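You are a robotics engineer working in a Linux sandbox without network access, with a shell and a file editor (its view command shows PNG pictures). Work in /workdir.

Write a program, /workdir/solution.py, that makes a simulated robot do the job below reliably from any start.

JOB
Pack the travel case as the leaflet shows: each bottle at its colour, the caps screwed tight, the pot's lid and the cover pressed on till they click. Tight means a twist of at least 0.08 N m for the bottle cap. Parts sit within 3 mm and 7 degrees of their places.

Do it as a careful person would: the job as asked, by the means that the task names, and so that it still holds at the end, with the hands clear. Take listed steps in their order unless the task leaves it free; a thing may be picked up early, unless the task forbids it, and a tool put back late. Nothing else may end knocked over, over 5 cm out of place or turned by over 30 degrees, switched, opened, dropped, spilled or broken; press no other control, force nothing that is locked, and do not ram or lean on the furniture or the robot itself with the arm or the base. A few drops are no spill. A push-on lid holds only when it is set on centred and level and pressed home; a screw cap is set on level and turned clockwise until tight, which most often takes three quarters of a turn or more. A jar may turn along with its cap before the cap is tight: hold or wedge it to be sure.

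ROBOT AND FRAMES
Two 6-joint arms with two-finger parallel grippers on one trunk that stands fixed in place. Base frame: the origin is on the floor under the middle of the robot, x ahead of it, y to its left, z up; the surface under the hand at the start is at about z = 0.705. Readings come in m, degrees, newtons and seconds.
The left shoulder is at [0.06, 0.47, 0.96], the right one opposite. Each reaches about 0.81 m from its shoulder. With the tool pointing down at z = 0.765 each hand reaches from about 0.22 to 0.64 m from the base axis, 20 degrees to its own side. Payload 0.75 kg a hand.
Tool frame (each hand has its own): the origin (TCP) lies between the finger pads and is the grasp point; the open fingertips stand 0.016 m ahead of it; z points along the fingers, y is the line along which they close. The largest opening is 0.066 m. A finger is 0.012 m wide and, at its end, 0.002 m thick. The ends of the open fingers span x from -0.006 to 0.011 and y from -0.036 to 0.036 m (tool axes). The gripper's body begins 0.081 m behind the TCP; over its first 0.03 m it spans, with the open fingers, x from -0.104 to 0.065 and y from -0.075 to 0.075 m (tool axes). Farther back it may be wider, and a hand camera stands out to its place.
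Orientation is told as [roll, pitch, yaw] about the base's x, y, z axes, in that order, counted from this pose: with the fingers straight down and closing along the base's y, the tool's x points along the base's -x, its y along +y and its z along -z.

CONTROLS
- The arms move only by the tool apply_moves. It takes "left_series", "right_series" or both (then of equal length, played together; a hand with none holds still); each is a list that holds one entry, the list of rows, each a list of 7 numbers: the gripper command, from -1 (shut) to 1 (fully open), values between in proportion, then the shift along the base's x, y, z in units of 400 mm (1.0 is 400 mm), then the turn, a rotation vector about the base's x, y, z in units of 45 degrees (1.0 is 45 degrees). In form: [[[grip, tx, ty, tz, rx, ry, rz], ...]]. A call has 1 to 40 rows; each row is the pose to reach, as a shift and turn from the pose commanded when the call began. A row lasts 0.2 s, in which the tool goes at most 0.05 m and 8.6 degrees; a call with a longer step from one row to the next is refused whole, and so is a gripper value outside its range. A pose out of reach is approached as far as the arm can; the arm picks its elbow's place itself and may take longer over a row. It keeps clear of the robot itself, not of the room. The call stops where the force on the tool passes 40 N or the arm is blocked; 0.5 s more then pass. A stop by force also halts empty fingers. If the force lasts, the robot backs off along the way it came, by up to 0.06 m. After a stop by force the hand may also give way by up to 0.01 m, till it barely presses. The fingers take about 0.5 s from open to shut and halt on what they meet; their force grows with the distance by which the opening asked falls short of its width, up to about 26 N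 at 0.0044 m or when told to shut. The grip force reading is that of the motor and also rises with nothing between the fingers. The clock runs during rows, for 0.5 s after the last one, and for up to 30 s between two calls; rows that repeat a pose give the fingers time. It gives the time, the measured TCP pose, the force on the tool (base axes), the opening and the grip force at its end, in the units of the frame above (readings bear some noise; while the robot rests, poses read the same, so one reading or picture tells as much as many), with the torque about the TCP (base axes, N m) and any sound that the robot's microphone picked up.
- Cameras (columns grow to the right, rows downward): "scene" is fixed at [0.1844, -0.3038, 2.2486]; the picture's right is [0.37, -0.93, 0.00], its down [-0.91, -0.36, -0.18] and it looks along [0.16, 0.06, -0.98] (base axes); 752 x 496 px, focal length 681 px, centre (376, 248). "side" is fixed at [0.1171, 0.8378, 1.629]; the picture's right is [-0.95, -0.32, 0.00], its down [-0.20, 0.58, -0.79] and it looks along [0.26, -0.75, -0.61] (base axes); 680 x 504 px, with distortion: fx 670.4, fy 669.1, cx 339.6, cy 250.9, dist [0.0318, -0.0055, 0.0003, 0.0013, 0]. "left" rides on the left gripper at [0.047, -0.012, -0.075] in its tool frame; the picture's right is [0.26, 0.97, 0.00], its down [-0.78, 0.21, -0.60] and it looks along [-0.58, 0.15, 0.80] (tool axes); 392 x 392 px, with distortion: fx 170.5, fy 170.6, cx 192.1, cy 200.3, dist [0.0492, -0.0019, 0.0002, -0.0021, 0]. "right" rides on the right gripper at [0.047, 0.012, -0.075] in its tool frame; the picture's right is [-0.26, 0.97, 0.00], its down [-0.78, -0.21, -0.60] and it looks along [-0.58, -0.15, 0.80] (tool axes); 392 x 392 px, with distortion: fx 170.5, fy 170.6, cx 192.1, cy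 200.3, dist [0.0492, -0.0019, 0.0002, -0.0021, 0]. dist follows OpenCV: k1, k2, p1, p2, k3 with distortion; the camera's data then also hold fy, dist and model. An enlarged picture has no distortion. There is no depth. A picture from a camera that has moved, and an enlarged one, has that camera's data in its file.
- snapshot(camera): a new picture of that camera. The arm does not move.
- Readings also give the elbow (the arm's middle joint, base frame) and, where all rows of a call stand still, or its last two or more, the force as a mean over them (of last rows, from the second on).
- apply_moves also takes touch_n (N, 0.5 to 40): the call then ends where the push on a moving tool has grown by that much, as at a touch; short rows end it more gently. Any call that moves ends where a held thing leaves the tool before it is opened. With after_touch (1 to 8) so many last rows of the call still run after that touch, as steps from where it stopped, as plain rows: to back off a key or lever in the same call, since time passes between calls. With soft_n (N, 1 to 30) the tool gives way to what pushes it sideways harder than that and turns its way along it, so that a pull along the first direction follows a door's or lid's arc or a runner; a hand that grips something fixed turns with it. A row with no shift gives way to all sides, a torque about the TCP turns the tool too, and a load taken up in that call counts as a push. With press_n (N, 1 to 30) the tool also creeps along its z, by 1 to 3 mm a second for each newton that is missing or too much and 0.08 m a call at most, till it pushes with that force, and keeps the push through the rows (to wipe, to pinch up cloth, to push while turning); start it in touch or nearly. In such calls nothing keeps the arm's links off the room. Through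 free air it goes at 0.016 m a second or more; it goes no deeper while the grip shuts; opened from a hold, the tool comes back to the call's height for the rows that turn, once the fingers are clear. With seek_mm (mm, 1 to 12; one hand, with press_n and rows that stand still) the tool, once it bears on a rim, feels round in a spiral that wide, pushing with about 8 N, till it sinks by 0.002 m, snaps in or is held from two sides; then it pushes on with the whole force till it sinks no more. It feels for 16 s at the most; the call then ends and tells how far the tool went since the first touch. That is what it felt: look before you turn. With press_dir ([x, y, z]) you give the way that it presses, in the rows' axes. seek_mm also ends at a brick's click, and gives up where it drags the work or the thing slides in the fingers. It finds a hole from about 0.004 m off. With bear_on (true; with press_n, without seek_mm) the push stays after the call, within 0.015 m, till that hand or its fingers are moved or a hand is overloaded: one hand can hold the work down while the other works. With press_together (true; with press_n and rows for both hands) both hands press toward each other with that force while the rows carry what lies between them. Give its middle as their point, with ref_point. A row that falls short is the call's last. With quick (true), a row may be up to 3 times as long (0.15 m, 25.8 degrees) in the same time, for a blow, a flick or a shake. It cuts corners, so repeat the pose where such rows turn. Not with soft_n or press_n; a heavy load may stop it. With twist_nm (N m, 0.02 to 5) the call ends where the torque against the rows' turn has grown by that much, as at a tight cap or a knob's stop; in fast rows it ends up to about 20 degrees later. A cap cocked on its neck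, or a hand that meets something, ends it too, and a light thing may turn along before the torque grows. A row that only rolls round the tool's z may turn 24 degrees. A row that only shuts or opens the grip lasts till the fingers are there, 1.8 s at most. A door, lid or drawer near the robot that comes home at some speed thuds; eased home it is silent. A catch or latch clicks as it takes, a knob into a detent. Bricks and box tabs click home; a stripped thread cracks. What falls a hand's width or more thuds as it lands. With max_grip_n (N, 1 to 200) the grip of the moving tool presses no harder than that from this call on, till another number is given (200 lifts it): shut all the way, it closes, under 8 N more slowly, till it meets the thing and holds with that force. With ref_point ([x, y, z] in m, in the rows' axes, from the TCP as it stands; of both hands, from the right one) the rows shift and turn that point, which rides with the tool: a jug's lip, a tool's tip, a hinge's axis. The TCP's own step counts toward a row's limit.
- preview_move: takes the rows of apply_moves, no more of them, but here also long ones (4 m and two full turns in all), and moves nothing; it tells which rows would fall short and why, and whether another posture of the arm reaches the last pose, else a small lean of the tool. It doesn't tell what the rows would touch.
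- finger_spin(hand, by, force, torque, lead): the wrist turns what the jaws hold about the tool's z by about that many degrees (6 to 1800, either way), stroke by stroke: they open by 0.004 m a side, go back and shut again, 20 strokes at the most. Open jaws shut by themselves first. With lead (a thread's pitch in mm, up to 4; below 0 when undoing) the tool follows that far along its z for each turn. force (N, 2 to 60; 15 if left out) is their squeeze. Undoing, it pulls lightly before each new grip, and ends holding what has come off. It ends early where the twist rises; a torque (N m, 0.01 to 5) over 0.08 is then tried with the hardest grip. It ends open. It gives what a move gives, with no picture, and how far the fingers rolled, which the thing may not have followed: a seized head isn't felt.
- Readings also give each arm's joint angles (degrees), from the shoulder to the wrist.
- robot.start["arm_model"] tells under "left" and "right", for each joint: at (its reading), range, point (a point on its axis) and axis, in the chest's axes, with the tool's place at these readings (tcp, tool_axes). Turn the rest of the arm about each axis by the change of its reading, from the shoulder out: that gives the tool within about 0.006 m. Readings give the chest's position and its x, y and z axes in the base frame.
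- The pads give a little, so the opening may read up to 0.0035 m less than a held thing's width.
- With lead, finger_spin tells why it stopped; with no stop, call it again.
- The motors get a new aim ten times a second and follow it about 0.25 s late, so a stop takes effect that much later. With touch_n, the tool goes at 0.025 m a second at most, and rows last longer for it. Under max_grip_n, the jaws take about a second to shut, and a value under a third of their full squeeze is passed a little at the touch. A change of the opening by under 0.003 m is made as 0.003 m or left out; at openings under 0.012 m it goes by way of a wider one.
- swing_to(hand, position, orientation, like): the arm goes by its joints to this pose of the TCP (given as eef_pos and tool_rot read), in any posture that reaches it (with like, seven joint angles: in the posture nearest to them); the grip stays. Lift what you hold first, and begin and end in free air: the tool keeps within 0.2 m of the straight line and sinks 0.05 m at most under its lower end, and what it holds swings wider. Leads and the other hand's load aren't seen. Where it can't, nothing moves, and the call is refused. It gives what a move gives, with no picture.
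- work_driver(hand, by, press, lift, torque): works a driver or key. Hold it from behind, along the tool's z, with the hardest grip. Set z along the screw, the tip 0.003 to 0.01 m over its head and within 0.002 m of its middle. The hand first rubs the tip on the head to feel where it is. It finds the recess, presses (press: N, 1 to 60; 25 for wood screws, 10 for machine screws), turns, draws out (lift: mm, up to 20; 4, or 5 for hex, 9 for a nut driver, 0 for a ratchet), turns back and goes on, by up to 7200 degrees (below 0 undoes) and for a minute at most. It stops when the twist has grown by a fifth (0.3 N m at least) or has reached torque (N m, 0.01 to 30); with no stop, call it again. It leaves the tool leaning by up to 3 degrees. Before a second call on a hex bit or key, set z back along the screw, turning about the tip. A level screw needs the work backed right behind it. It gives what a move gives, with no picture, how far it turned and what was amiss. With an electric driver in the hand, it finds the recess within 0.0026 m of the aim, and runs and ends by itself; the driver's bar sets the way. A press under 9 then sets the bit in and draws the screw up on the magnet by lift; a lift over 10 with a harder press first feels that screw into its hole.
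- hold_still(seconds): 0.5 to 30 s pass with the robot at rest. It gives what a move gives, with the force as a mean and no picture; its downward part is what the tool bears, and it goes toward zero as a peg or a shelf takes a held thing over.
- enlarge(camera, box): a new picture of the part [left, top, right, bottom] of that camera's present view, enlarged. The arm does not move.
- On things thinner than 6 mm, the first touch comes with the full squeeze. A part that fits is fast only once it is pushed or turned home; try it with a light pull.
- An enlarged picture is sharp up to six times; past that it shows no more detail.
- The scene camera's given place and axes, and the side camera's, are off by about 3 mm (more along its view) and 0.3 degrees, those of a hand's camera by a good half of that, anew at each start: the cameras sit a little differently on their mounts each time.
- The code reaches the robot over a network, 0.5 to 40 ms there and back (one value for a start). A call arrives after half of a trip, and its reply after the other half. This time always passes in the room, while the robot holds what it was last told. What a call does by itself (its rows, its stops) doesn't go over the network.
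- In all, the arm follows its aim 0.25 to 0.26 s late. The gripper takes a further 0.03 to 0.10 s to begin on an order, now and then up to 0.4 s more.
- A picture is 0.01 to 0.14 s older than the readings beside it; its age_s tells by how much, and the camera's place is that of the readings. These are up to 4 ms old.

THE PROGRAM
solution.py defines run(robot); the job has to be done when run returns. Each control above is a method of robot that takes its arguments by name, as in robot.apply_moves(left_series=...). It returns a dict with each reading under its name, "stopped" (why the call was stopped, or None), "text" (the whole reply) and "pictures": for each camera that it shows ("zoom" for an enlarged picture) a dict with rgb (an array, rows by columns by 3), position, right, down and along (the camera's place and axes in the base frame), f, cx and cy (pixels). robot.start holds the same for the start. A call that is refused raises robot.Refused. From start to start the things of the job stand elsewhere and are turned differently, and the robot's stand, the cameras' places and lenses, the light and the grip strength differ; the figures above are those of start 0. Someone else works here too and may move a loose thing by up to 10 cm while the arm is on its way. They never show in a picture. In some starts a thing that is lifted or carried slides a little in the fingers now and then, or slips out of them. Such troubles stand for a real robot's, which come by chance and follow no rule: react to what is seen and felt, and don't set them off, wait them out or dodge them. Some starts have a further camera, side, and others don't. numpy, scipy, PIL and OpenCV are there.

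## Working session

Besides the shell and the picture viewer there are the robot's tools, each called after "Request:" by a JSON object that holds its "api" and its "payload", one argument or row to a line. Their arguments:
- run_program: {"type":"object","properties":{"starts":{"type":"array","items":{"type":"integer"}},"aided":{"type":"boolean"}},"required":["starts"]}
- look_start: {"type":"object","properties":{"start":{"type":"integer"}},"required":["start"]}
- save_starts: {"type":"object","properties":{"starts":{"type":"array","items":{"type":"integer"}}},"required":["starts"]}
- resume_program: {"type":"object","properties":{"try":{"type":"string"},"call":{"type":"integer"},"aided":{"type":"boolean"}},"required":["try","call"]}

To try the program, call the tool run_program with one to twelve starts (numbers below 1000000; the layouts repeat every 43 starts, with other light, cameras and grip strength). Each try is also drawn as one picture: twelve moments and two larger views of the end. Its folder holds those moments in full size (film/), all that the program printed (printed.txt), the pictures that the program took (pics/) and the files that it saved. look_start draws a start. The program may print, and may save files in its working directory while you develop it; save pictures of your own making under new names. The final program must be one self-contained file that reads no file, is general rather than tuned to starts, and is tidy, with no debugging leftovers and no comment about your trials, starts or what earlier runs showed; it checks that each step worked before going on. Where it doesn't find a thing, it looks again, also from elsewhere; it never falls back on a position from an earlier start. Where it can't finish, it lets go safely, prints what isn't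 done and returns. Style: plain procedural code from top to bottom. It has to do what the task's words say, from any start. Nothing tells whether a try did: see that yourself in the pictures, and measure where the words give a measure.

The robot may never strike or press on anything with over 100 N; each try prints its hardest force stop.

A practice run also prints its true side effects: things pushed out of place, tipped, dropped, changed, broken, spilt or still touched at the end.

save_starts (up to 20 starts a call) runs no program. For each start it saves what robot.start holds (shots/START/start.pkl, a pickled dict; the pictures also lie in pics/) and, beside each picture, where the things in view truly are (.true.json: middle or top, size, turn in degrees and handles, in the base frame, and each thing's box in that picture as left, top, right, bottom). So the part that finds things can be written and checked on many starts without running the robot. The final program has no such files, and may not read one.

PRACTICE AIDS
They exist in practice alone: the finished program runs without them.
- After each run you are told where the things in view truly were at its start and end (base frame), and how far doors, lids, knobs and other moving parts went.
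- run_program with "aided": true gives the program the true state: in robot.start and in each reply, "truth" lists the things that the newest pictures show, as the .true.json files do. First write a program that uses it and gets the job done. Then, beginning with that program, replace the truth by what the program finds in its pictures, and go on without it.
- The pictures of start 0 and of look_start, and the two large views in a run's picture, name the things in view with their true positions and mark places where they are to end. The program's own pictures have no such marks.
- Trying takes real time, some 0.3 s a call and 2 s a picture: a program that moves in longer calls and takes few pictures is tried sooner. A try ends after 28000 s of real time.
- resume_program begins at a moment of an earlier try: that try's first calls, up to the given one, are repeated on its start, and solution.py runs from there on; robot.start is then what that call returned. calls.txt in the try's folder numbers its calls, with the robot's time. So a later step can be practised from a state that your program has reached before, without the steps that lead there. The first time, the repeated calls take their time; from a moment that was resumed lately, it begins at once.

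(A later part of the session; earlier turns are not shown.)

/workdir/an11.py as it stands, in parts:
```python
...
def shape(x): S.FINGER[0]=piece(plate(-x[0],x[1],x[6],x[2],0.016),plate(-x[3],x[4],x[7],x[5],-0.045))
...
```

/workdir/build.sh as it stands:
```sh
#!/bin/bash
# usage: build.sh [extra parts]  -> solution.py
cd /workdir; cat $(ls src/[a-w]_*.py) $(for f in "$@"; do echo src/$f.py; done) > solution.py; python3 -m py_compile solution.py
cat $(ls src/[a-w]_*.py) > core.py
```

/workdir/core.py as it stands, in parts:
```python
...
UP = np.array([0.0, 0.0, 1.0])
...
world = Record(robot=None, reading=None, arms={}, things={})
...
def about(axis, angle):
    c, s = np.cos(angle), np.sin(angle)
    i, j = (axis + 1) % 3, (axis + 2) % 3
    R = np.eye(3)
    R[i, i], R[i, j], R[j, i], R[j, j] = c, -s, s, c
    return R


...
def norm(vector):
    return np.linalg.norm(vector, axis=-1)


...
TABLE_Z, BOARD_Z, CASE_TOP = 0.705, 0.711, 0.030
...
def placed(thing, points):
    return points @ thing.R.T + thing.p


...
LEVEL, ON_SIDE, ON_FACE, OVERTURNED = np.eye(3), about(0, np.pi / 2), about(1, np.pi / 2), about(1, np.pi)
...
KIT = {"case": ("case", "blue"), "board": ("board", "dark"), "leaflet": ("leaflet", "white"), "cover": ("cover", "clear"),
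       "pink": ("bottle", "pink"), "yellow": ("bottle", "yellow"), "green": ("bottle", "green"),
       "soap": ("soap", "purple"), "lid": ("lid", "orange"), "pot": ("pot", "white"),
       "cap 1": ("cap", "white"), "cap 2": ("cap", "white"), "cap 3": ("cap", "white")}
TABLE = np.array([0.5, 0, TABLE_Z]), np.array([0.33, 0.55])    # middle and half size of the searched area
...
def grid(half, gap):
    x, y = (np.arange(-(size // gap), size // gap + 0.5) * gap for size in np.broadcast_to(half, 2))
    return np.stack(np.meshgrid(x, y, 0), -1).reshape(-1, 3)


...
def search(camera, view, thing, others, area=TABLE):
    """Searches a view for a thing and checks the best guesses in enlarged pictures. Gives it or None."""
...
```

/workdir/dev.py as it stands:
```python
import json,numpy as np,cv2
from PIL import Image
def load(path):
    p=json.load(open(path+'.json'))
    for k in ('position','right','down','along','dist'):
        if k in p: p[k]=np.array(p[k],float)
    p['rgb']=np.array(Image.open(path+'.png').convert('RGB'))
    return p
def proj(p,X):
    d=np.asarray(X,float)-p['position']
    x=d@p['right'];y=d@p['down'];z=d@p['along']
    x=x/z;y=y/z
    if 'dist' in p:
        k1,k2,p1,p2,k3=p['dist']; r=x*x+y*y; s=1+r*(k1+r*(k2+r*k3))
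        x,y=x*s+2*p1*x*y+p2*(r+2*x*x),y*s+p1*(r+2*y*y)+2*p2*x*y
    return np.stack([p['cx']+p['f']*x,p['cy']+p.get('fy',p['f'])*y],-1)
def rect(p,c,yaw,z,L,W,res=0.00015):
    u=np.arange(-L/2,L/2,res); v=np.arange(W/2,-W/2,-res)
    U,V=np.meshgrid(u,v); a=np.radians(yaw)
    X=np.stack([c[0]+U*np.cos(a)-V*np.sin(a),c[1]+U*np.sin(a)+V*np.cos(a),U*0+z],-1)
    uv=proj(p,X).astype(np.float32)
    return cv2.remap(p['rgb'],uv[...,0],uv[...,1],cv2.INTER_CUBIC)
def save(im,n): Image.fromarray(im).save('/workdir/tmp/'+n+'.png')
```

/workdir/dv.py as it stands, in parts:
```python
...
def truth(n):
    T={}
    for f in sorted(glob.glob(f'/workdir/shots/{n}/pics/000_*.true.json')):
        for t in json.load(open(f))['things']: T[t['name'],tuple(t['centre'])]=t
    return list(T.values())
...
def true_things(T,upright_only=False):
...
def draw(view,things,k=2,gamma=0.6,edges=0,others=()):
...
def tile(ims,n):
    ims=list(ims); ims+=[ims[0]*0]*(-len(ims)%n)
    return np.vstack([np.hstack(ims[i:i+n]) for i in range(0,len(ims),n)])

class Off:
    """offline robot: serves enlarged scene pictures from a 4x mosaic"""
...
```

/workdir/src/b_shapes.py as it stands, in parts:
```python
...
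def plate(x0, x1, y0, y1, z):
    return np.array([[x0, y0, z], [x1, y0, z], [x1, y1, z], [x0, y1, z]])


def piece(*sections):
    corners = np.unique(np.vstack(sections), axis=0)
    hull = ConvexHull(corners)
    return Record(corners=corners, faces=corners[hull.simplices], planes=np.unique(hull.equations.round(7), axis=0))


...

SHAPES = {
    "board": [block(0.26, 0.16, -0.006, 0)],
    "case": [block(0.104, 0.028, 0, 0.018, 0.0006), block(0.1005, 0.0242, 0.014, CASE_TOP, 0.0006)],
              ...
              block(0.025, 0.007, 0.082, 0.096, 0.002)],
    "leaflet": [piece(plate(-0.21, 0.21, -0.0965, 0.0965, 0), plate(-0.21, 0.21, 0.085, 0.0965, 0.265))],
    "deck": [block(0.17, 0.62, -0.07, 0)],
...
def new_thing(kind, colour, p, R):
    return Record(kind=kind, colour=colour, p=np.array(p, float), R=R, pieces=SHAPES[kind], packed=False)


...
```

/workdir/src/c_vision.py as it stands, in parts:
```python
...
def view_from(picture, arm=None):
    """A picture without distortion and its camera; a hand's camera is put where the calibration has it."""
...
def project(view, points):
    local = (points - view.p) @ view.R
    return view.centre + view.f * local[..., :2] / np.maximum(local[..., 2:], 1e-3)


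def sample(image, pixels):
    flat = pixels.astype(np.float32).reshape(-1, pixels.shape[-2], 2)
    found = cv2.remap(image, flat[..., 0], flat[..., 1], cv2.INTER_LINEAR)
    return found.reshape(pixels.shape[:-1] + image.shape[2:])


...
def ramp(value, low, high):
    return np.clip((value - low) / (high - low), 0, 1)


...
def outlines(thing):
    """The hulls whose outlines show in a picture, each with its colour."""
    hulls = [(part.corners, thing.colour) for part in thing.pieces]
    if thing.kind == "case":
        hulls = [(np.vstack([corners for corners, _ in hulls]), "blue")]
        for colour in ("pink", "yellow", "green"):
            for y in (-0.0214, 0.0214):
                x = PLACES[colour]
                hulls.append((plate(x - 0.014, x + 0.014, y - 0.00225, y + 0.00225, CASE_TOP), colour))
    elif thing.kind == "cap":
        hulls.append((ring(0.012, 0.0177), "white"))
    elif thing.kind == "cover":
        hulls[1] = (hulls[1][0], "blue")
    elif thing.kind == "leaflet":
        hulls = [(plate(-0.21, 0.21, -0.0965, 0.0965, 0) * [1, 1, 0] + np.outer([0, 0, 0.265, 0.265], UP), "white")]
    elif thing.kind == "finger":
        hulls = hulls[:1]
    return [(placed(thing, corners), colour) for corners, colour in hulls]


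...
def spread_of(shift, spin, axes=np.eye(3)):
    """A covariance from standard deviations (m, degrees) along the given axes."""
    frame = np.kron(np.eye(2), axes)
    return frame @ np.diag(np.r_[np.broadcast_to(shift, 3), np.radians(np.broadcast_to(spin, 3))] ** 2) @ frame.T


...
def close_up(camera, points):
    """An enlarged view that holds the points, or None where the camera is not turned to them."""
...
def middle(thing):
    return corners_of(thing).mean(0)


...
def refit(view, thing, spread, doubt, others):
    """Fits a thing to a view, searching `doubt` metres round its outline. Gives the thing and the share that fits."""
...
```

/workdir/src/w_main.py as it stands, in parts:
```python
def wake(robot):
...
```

View /workdir/tmp/a.png

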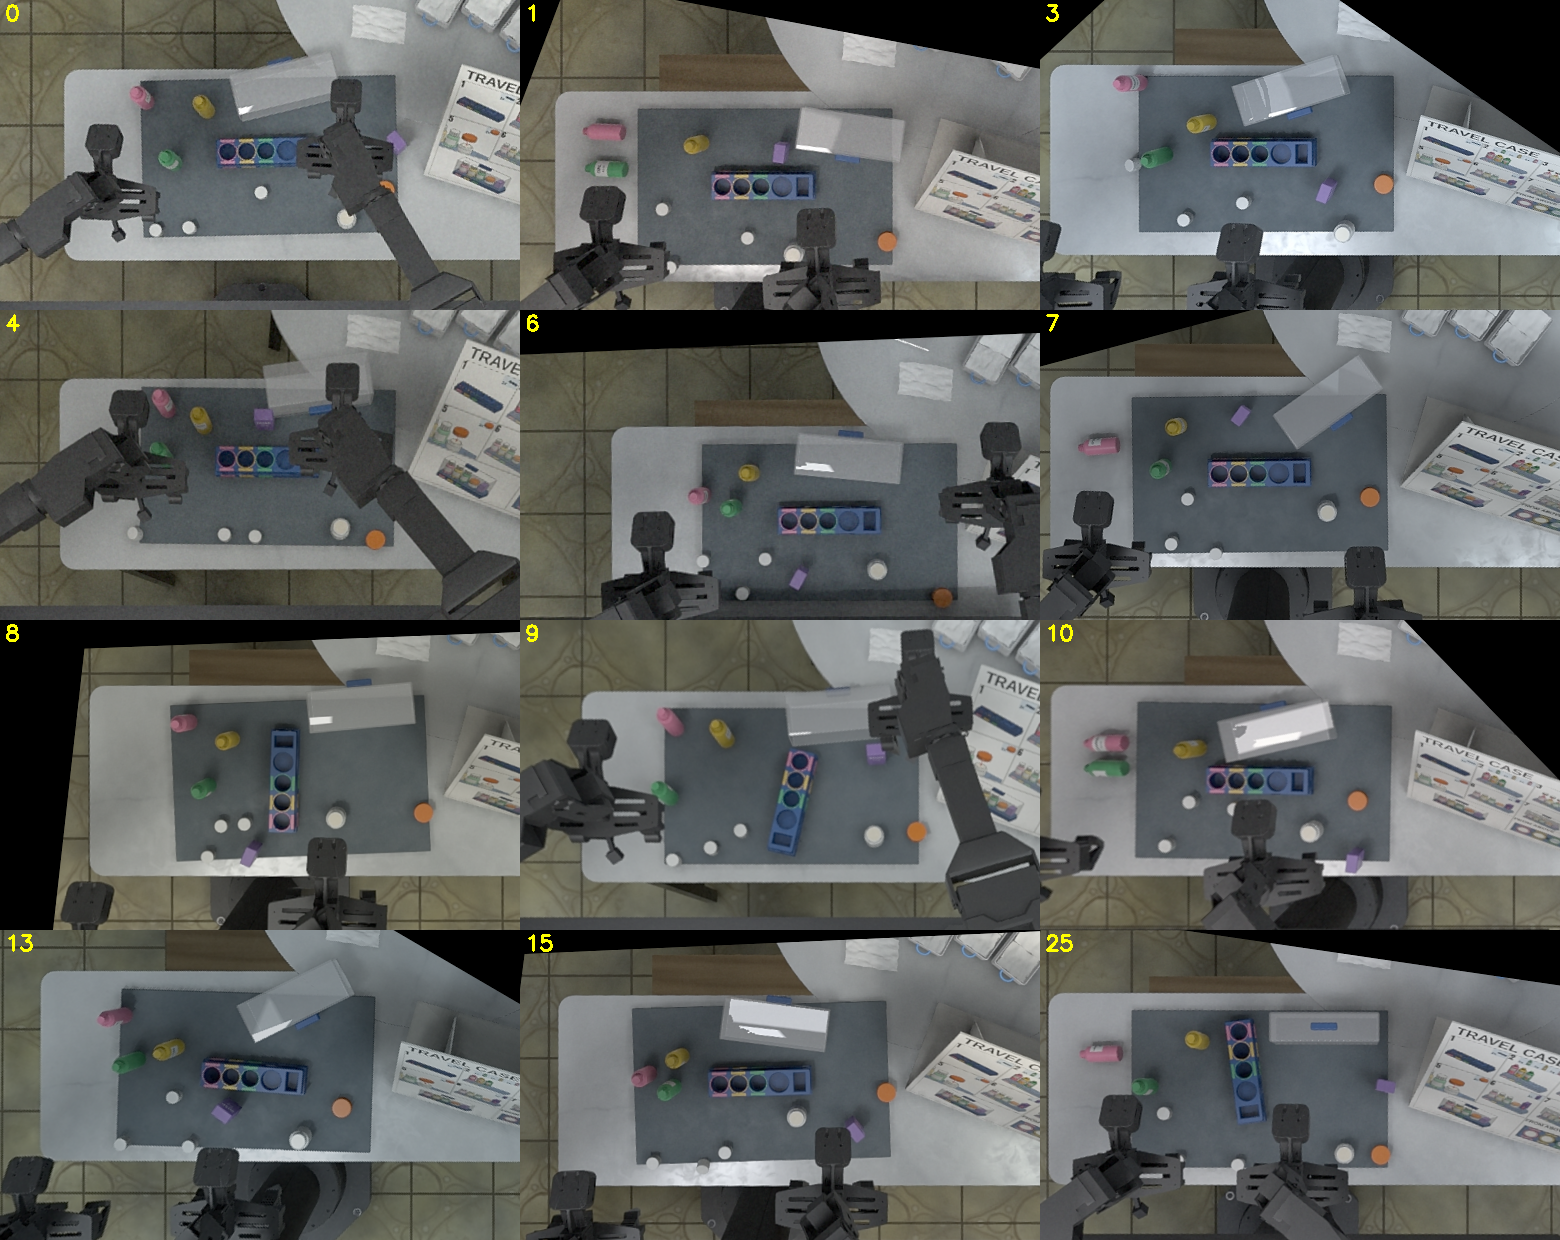

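```bash
cd /workdir && cat > tleaf.py <<'E'
from dv import *
ims=[]
for n in (43,44,46,49,54,62,63,67,69,71):
    R=Off(n); wake(R); T=truth(n%43); TT=true_things(T)
    v=view_from(R.m['scene'][0]); L=[t for t in TT if t.kind=='leaflet']
    b=[t for t in T if 'board' in t['name']][0]
    for lt in [t for t in T if 'leaflet' in t['name']]: print(n,np.array(lt['centre'])-b['centre'],lt['yaw'],lt['tilt'],lt['size'],b['yaw'])
    im=draw(v,L,1,gamma=1); ims.append(cv2.resize(im,(480,320),interpolation=cv2.INTER_AREA))
save(tile(ims[:9],3),'a')
E
OMP_NUM_THREADS=1 python3 tleaf.py
```

```text
43 [-0.01 -0.54  0.13] -107.0 0 [0.42, 0.193, 0.265] -89.0
49 [ 0.01 -0.5   0.13] -108.0 0 [0.42, 0.193, 0.265] -90.0
63 [-0.02 -0.52  0.13] -107.0 0 [0.42, 0.193, 0.265] -91.0
69 [-0.   -0.52  0.13] -111.0 0 [0.42, 0.193, 0.265] -90.0
```

View /workdir/tmp/a.png

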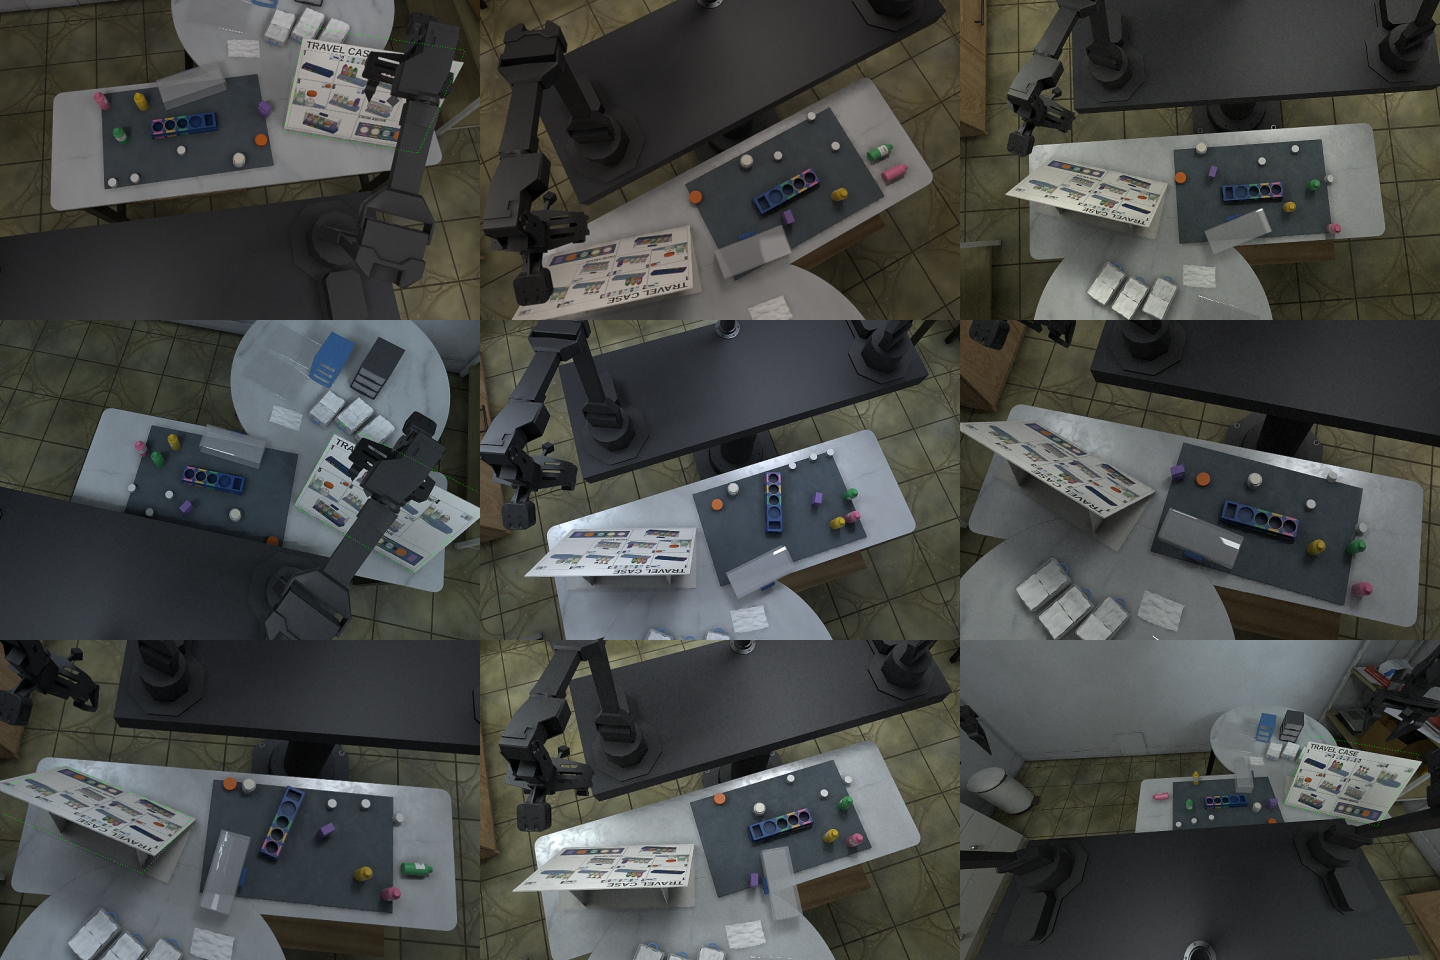

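```bash
cd /workdir && cat > tleaf.py <<'E'
from dv import *
ims=[]
def sheet(y0,y1,z0,z1,hx=.21): return np.array([[-hx,y0,z0],[hx,y0,z0],[hx,y1,z1],[-hx,y1,z1]])
for n in (43,49,63,69):
    R=Off(n); wake(R); T=truth(n%43); TT=true_things(T)
    v=view_from(R.m['scene'][0]); L=[t for t in TT if t.kind=='leaflet'][0]
    im=cv2.resize(v.image.astype(np.uint8),None,fx=3,fy=3,interpolation=cv2.INTER_CUBIC)
    px=(project(v,placed(L,sheet(-.0965,.045,0,.265)))+.5)*3-.5
    cv2.polylines(im,[px.round().astype(np.int32)],True,(255,0,0),1)
    lo=np.maximum(px.min(0)-40,0).astype(int); hi=(px.max(0)+40).astype(int); im=im[lo[1]:hi[1],lo[0]:hi[0]]; k=600/max(im.shape[:2]); im=cv2.resize(im,None,fx=k,fy=k,interpolation=cv2.INTER_AREA); c=np.zeros((600,600,3),np.uint8); c[:im.shape[0],:im.shape[1]]=im; ims.append(c[:520])
save(tile(ims,2),'a')
E
OMP_NUM_THREADS=1 python3 tleaf.py && echo ok
```

```text
ok
```

View /workdir/tmp/a.png

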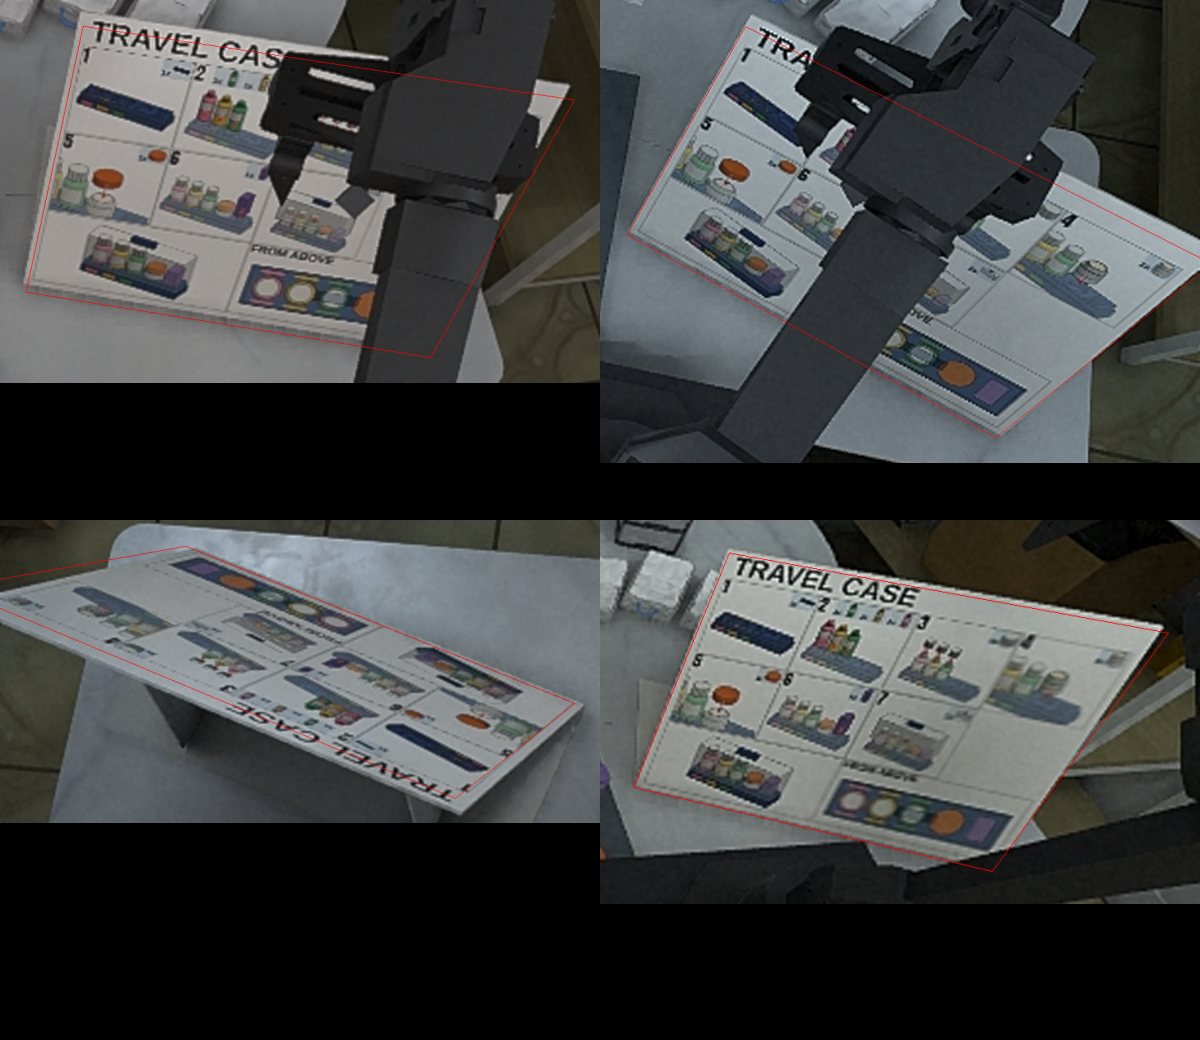

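```bash
cd /workdir && python3 - <<'E'
import re
s=open('src/b_shapes.py').read()
s=s.replace('''[piece(plate(-0.21, 0.21, -0.0965, 0.0965, 0), plate(-0.21, 0.21, 0.085, 0.0965, 0.265))]''','''[piece(SHEET, plate(-0.21, 0.21, -0.0965, 0.0965, 0))]''')
s=s.replace('''SHAPES = {
''','''SHEET = np.array([[x, y, z] for x in (-0.21, 0.21) for y, z in ((-0.0965, 0), (0.0565, 0.265))])
SHAPES = {
''')
open('src/b_shapes.py','w').write(s)
s=open('src/c_vision.py').read()
s=s.replace('''[(plate(-0.21, 0.21, -0.0965, 0.0965, 0) * [1, 1, 0] + np.outer([0, 0, 0.265, 0.265], UP), "white")]''','''[(SHEET, "white")]''')
open('src/c_vision.py','w').write(s)
E
./build.sh; cat > tsurvey.py <<'E'
from dv import *
ims=[]
if sys.argv[1]=='-v': S.DEBUG=True; sys.argv.pop(1)
only=None
if not sys.argv[1].isdigit(): only=sys.argv.pop(1).split(',')
for n in map(int,sys.argv[1:]):
    R=Off(n); wake(R); TT=true_things(truth(n%43)); t0=time.time(); out=[]
    view=close_up('scene',TABLE[0]+plate(-.33,.33,-.75,.55,0))
    for name,(k,c) in KIT.items():
        if only and name not in only+['case','board','leaflet']: continue
        if k=='board' and 'case' not in world.things: continue
        T=world.things
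        t=search('scene',view,new_thing(k,c,[0,0,0],LEVEL),list(world.things.values()),TABLE if k=='case' else (T['case'].p,0.0) if k=='board' else (T['board'].p+[0,-.5,0],0) if k=='leaflet' else (T['board'].p+[0,.06,0],np.array([.2,.36])))
        if t is None: out.append(name+':NONE'); continue
        world.things[name]=t; C=[u for u in TT if (u.kind,u.colour)==(k,c)]
        if not C: out.append(name+':?'); continue
        u=min(C,key=lambda u:norm(middle(u)-middle(t))); d=middle(t)-middle(u)
        if k=='case': d0=d
        if norm((d-d0)[:2])>.004 or (abs(u.R[2,2]-t.R[2,2])>.02): out.append('%s:%.0fmm/%.0f'%(name,norm((d-d0)[:2])*1000,np.degrees(np.arccos(np.clip(u.R[:,2]@t.R[:,2],-1,1)))))
        if k=='case' and u.R[:,0]@t.R[:,0]<.99: out.append('caseyaw')
    print(n,'%.0fs'%(time.time()-t0),R.n,out,flush=True)
    ims.append(cv2.resize(draw(view,list(world.things.values())[1:],2),(520,350),interpolation=cv2.INTER_AREA))
save(tile(ims,3),'a')
E
export OMP_NUM_THREADS=1; (python3 tsurvey.py -v leaflet 43 44 46 49 54 > tmp/o1 2>&1 &  python3 tsurvey.py -v leaflet 62 63 67 69 71 > tmp/o2 2>&1; wait); cat tmp/o1 tmp/o2 | grep -v '^    case'
```

```text
    board 0.68 0.87 [ 0.48 -0.11  0.71] 1.0
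    leaflet 0.66 0.28 [ 0.36 -0.7   0.84] 1.0
    leaflet 0.63 0.33 [ 0.42 -0.64  0.84] 1.0
43 4s 5 ['leaflet:NONE']
    board 0.71 0.47 [ 0.41 -0.07  0.71] 1.0
Traceback (most recent call last):
  File "/workdir/tsurvey.py", line 13, in <module>
    t=search('scene',view,new_thing(k,c,[0,0,0],LEVEL),list(world.things.values()),TABLE if k=='case' else (T['case'].p,0.0) if k=='board' else (T['board'].p+[0,-.5,0],0) if k=='leaflet' else (T['board'].p+[0,.06,0],np.array([.2,.36])))
                                                                                                                                                 ~^^^^^^^^^
KeyError: 'board'
    board 0.82 0.63 [ 0.46 -0.07  0.71] 1.0
    leaflet 0.61 0.52 [ 0.42 -0.53  0.84] 1.0
    leaflet 0.59 0.34 [ 0.58 -0.63  0.84] 1.0
62 4s 5 ['leaflet:?']
    board 0.78 0.81 [ 0.45 -0.06  0.71] 1.0
    leaflet 0.60 0.46 [ 0.41 -0.5   0.84] 1.0
    leaflet 0.59 0.34 [ 0.37 -0.66  0.84] 1.0
63 4s 5 ['leaflet:NONE']
    board 0.71 0.53 [ 0.4  -0.07  0.71] 1.0
    leaflet 0.60 0.25 [ 0.4  -0.69  0.84] 1.0
    leaflet 0.58 0.34 [ 0.35 -0.55  0.84] 1.0
67 4s 7 ['leaflet:NONE']
    board 0.42 0.92 [ 0.35 -0.17  0.71] 1.0
    leaflet 0.61 0.30 [ 0.35 -0.73  0.84] 1.0
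    leaflet 0.60 0.40 [ 0.34 -0.59  0.84] 1.0
69 5s 5 ['leaflet:NONE']
    board 0.81 0.74 [0.41 0.03 0.71] 1.0
    leaflet 0.64 1.00 [ 0.41 -0.49  0.84] 1.0
    leaflet 0.54 0.45 [ 0.38 -0.4   0.84] 1.0
71 4s 5 ['leaflet:?']
```

```bash
cd /workdir && cat > tleaf.py <<'E'
from dv import *
ims=[]
def printed(view,scale):
    g=np.log(view.image.sum(2)+24); k=int(0.02*scale)|1
    paper=cv2.morphologyEx(g,cv2.MORPH_CLOSE,np.ones((k,k)))
    ink=ramp(paper-g,.1,.4)*ramp(paper,*(np.percentile(paper,90)-[.6,.3]))
    return cv2.GaussianBlur(ink.astype(np.float32),(0,0),.006*scale)
for n in (43,44,46,49,54,62,63,67,69,71):
    R=Off(n); wake(R); T=truth(n%43); TT=true_things(T); b=[t for t in TT if t.kind=='board'][0]
    v=view_from(R.m['scene'][0]); c=b.p+[0,-.5,0]
    ch=printed(v,v.f/norm(c-v.p)); best=[]
    U=np.stack(np.meshgrid(np.linspace(-1.2,1.2,25),np.linspace(-1.3,1.3,21)),-1).reshape(-1,2); inside=(abs(U)<[.96,.95]).all(1); w=np.where(inside,1,-1.)*((abs(U)>[1.05,1.05]).any(1)|inside)
    P=SHEET.mean(0)+U[:,:1]*[.21,0,0]+U[:,1:]*(SHEET[1]-SHEET[0])/2
    sh=grid(.15,.008)+np.r_[c[:2],TABLE_Z]
    for yaw in np.arange(-150,-60,3.):
        Rz=about(2,np.radians(yaw)); s=np.minimum(sample(ch,project(v,P@Rz.T+sh[:,None])),.15)@w; best.append((s.max(),yaw,sh[s.argmax()]))
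    s,yaw,p=max(best,key=lambda x:x[0]); t=new_thing('leaflet','white',p,about(2,np.radians(yaw)))
    t2,share=refit(v,t,spread_of([.01,.01,.0003],[.01,.01,3]),.012,[])
    print(n,'%.1f'%s,yaw,p-b.p,t2.p-b.p,'%.2f'%share,[u.p-b.p for u in TT if u.kind=='leaflet'])
    v.image=v.image*[1,1,.5]+np.minimum(ch*600,128)[...,None]*[0,0,1]; v.image=v.image.astype(np.float32)
    im=draw(v,[t2],2,gamma=1); ims.append(cv2.resize(im,(480,320),interpolation=cv2.INTER_AREA))
save(tile(ims[:9],3),'a')
E
OMP_NUM_THREADS=1 python3 tleaf.py && echo ok
```

```text
43 22.0 -147.0 [ 0.05 -0.46 -0.01] [ 0.05 -0.46 -0.01] 0.33 [array([-0.01, -0.54, -0.01])]
44 30.0 -108.0 [-0.01 -0.52 -0.01] [-0.01 -0.53 -0.01] 0.86 []
46 33.1 -108.0 [-0.02 -0.48 -0.01] [-0.01 -0.49 -0.01] 0.51 []
49 20.8 -105.0 [-0.01 -0.49 -0.01] [-0.01 -0.5  -0.01] 0.45 [array([ 0.01, -0.5 , -0.01])]
54 32.9 -108.0 [-0.02 -0.51 -0.01] [-0.02 -0.51 -0.01] 0.74 []
62 32.9 -111.0 [ 0.   -0.51 -0.01] [ 0.   -0.52 -0.01] 0.85 []
63 33.2 -108.0 [-0.01 -0.49 -0.01] [-0.01 -0.49 -0.01] 0.72 [array([-0.02, -0.52, -0.01])]
67 32.4 -108.0 [ 0.01 -0.5  -0.01] [ 0.01 -0.51 -0.01] 0.75 []
69 24.3 -111.0 [ 0.   -0.52 -0.01] [-0.   -0.52 -0.01] 0.97 [array([-0.  , -0.52, -0.01])]
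71 32.9 -108.0 [ 0.   -0.5  -0.01] [-0.   -0.51 -0.01] 0.52 []
ok
```

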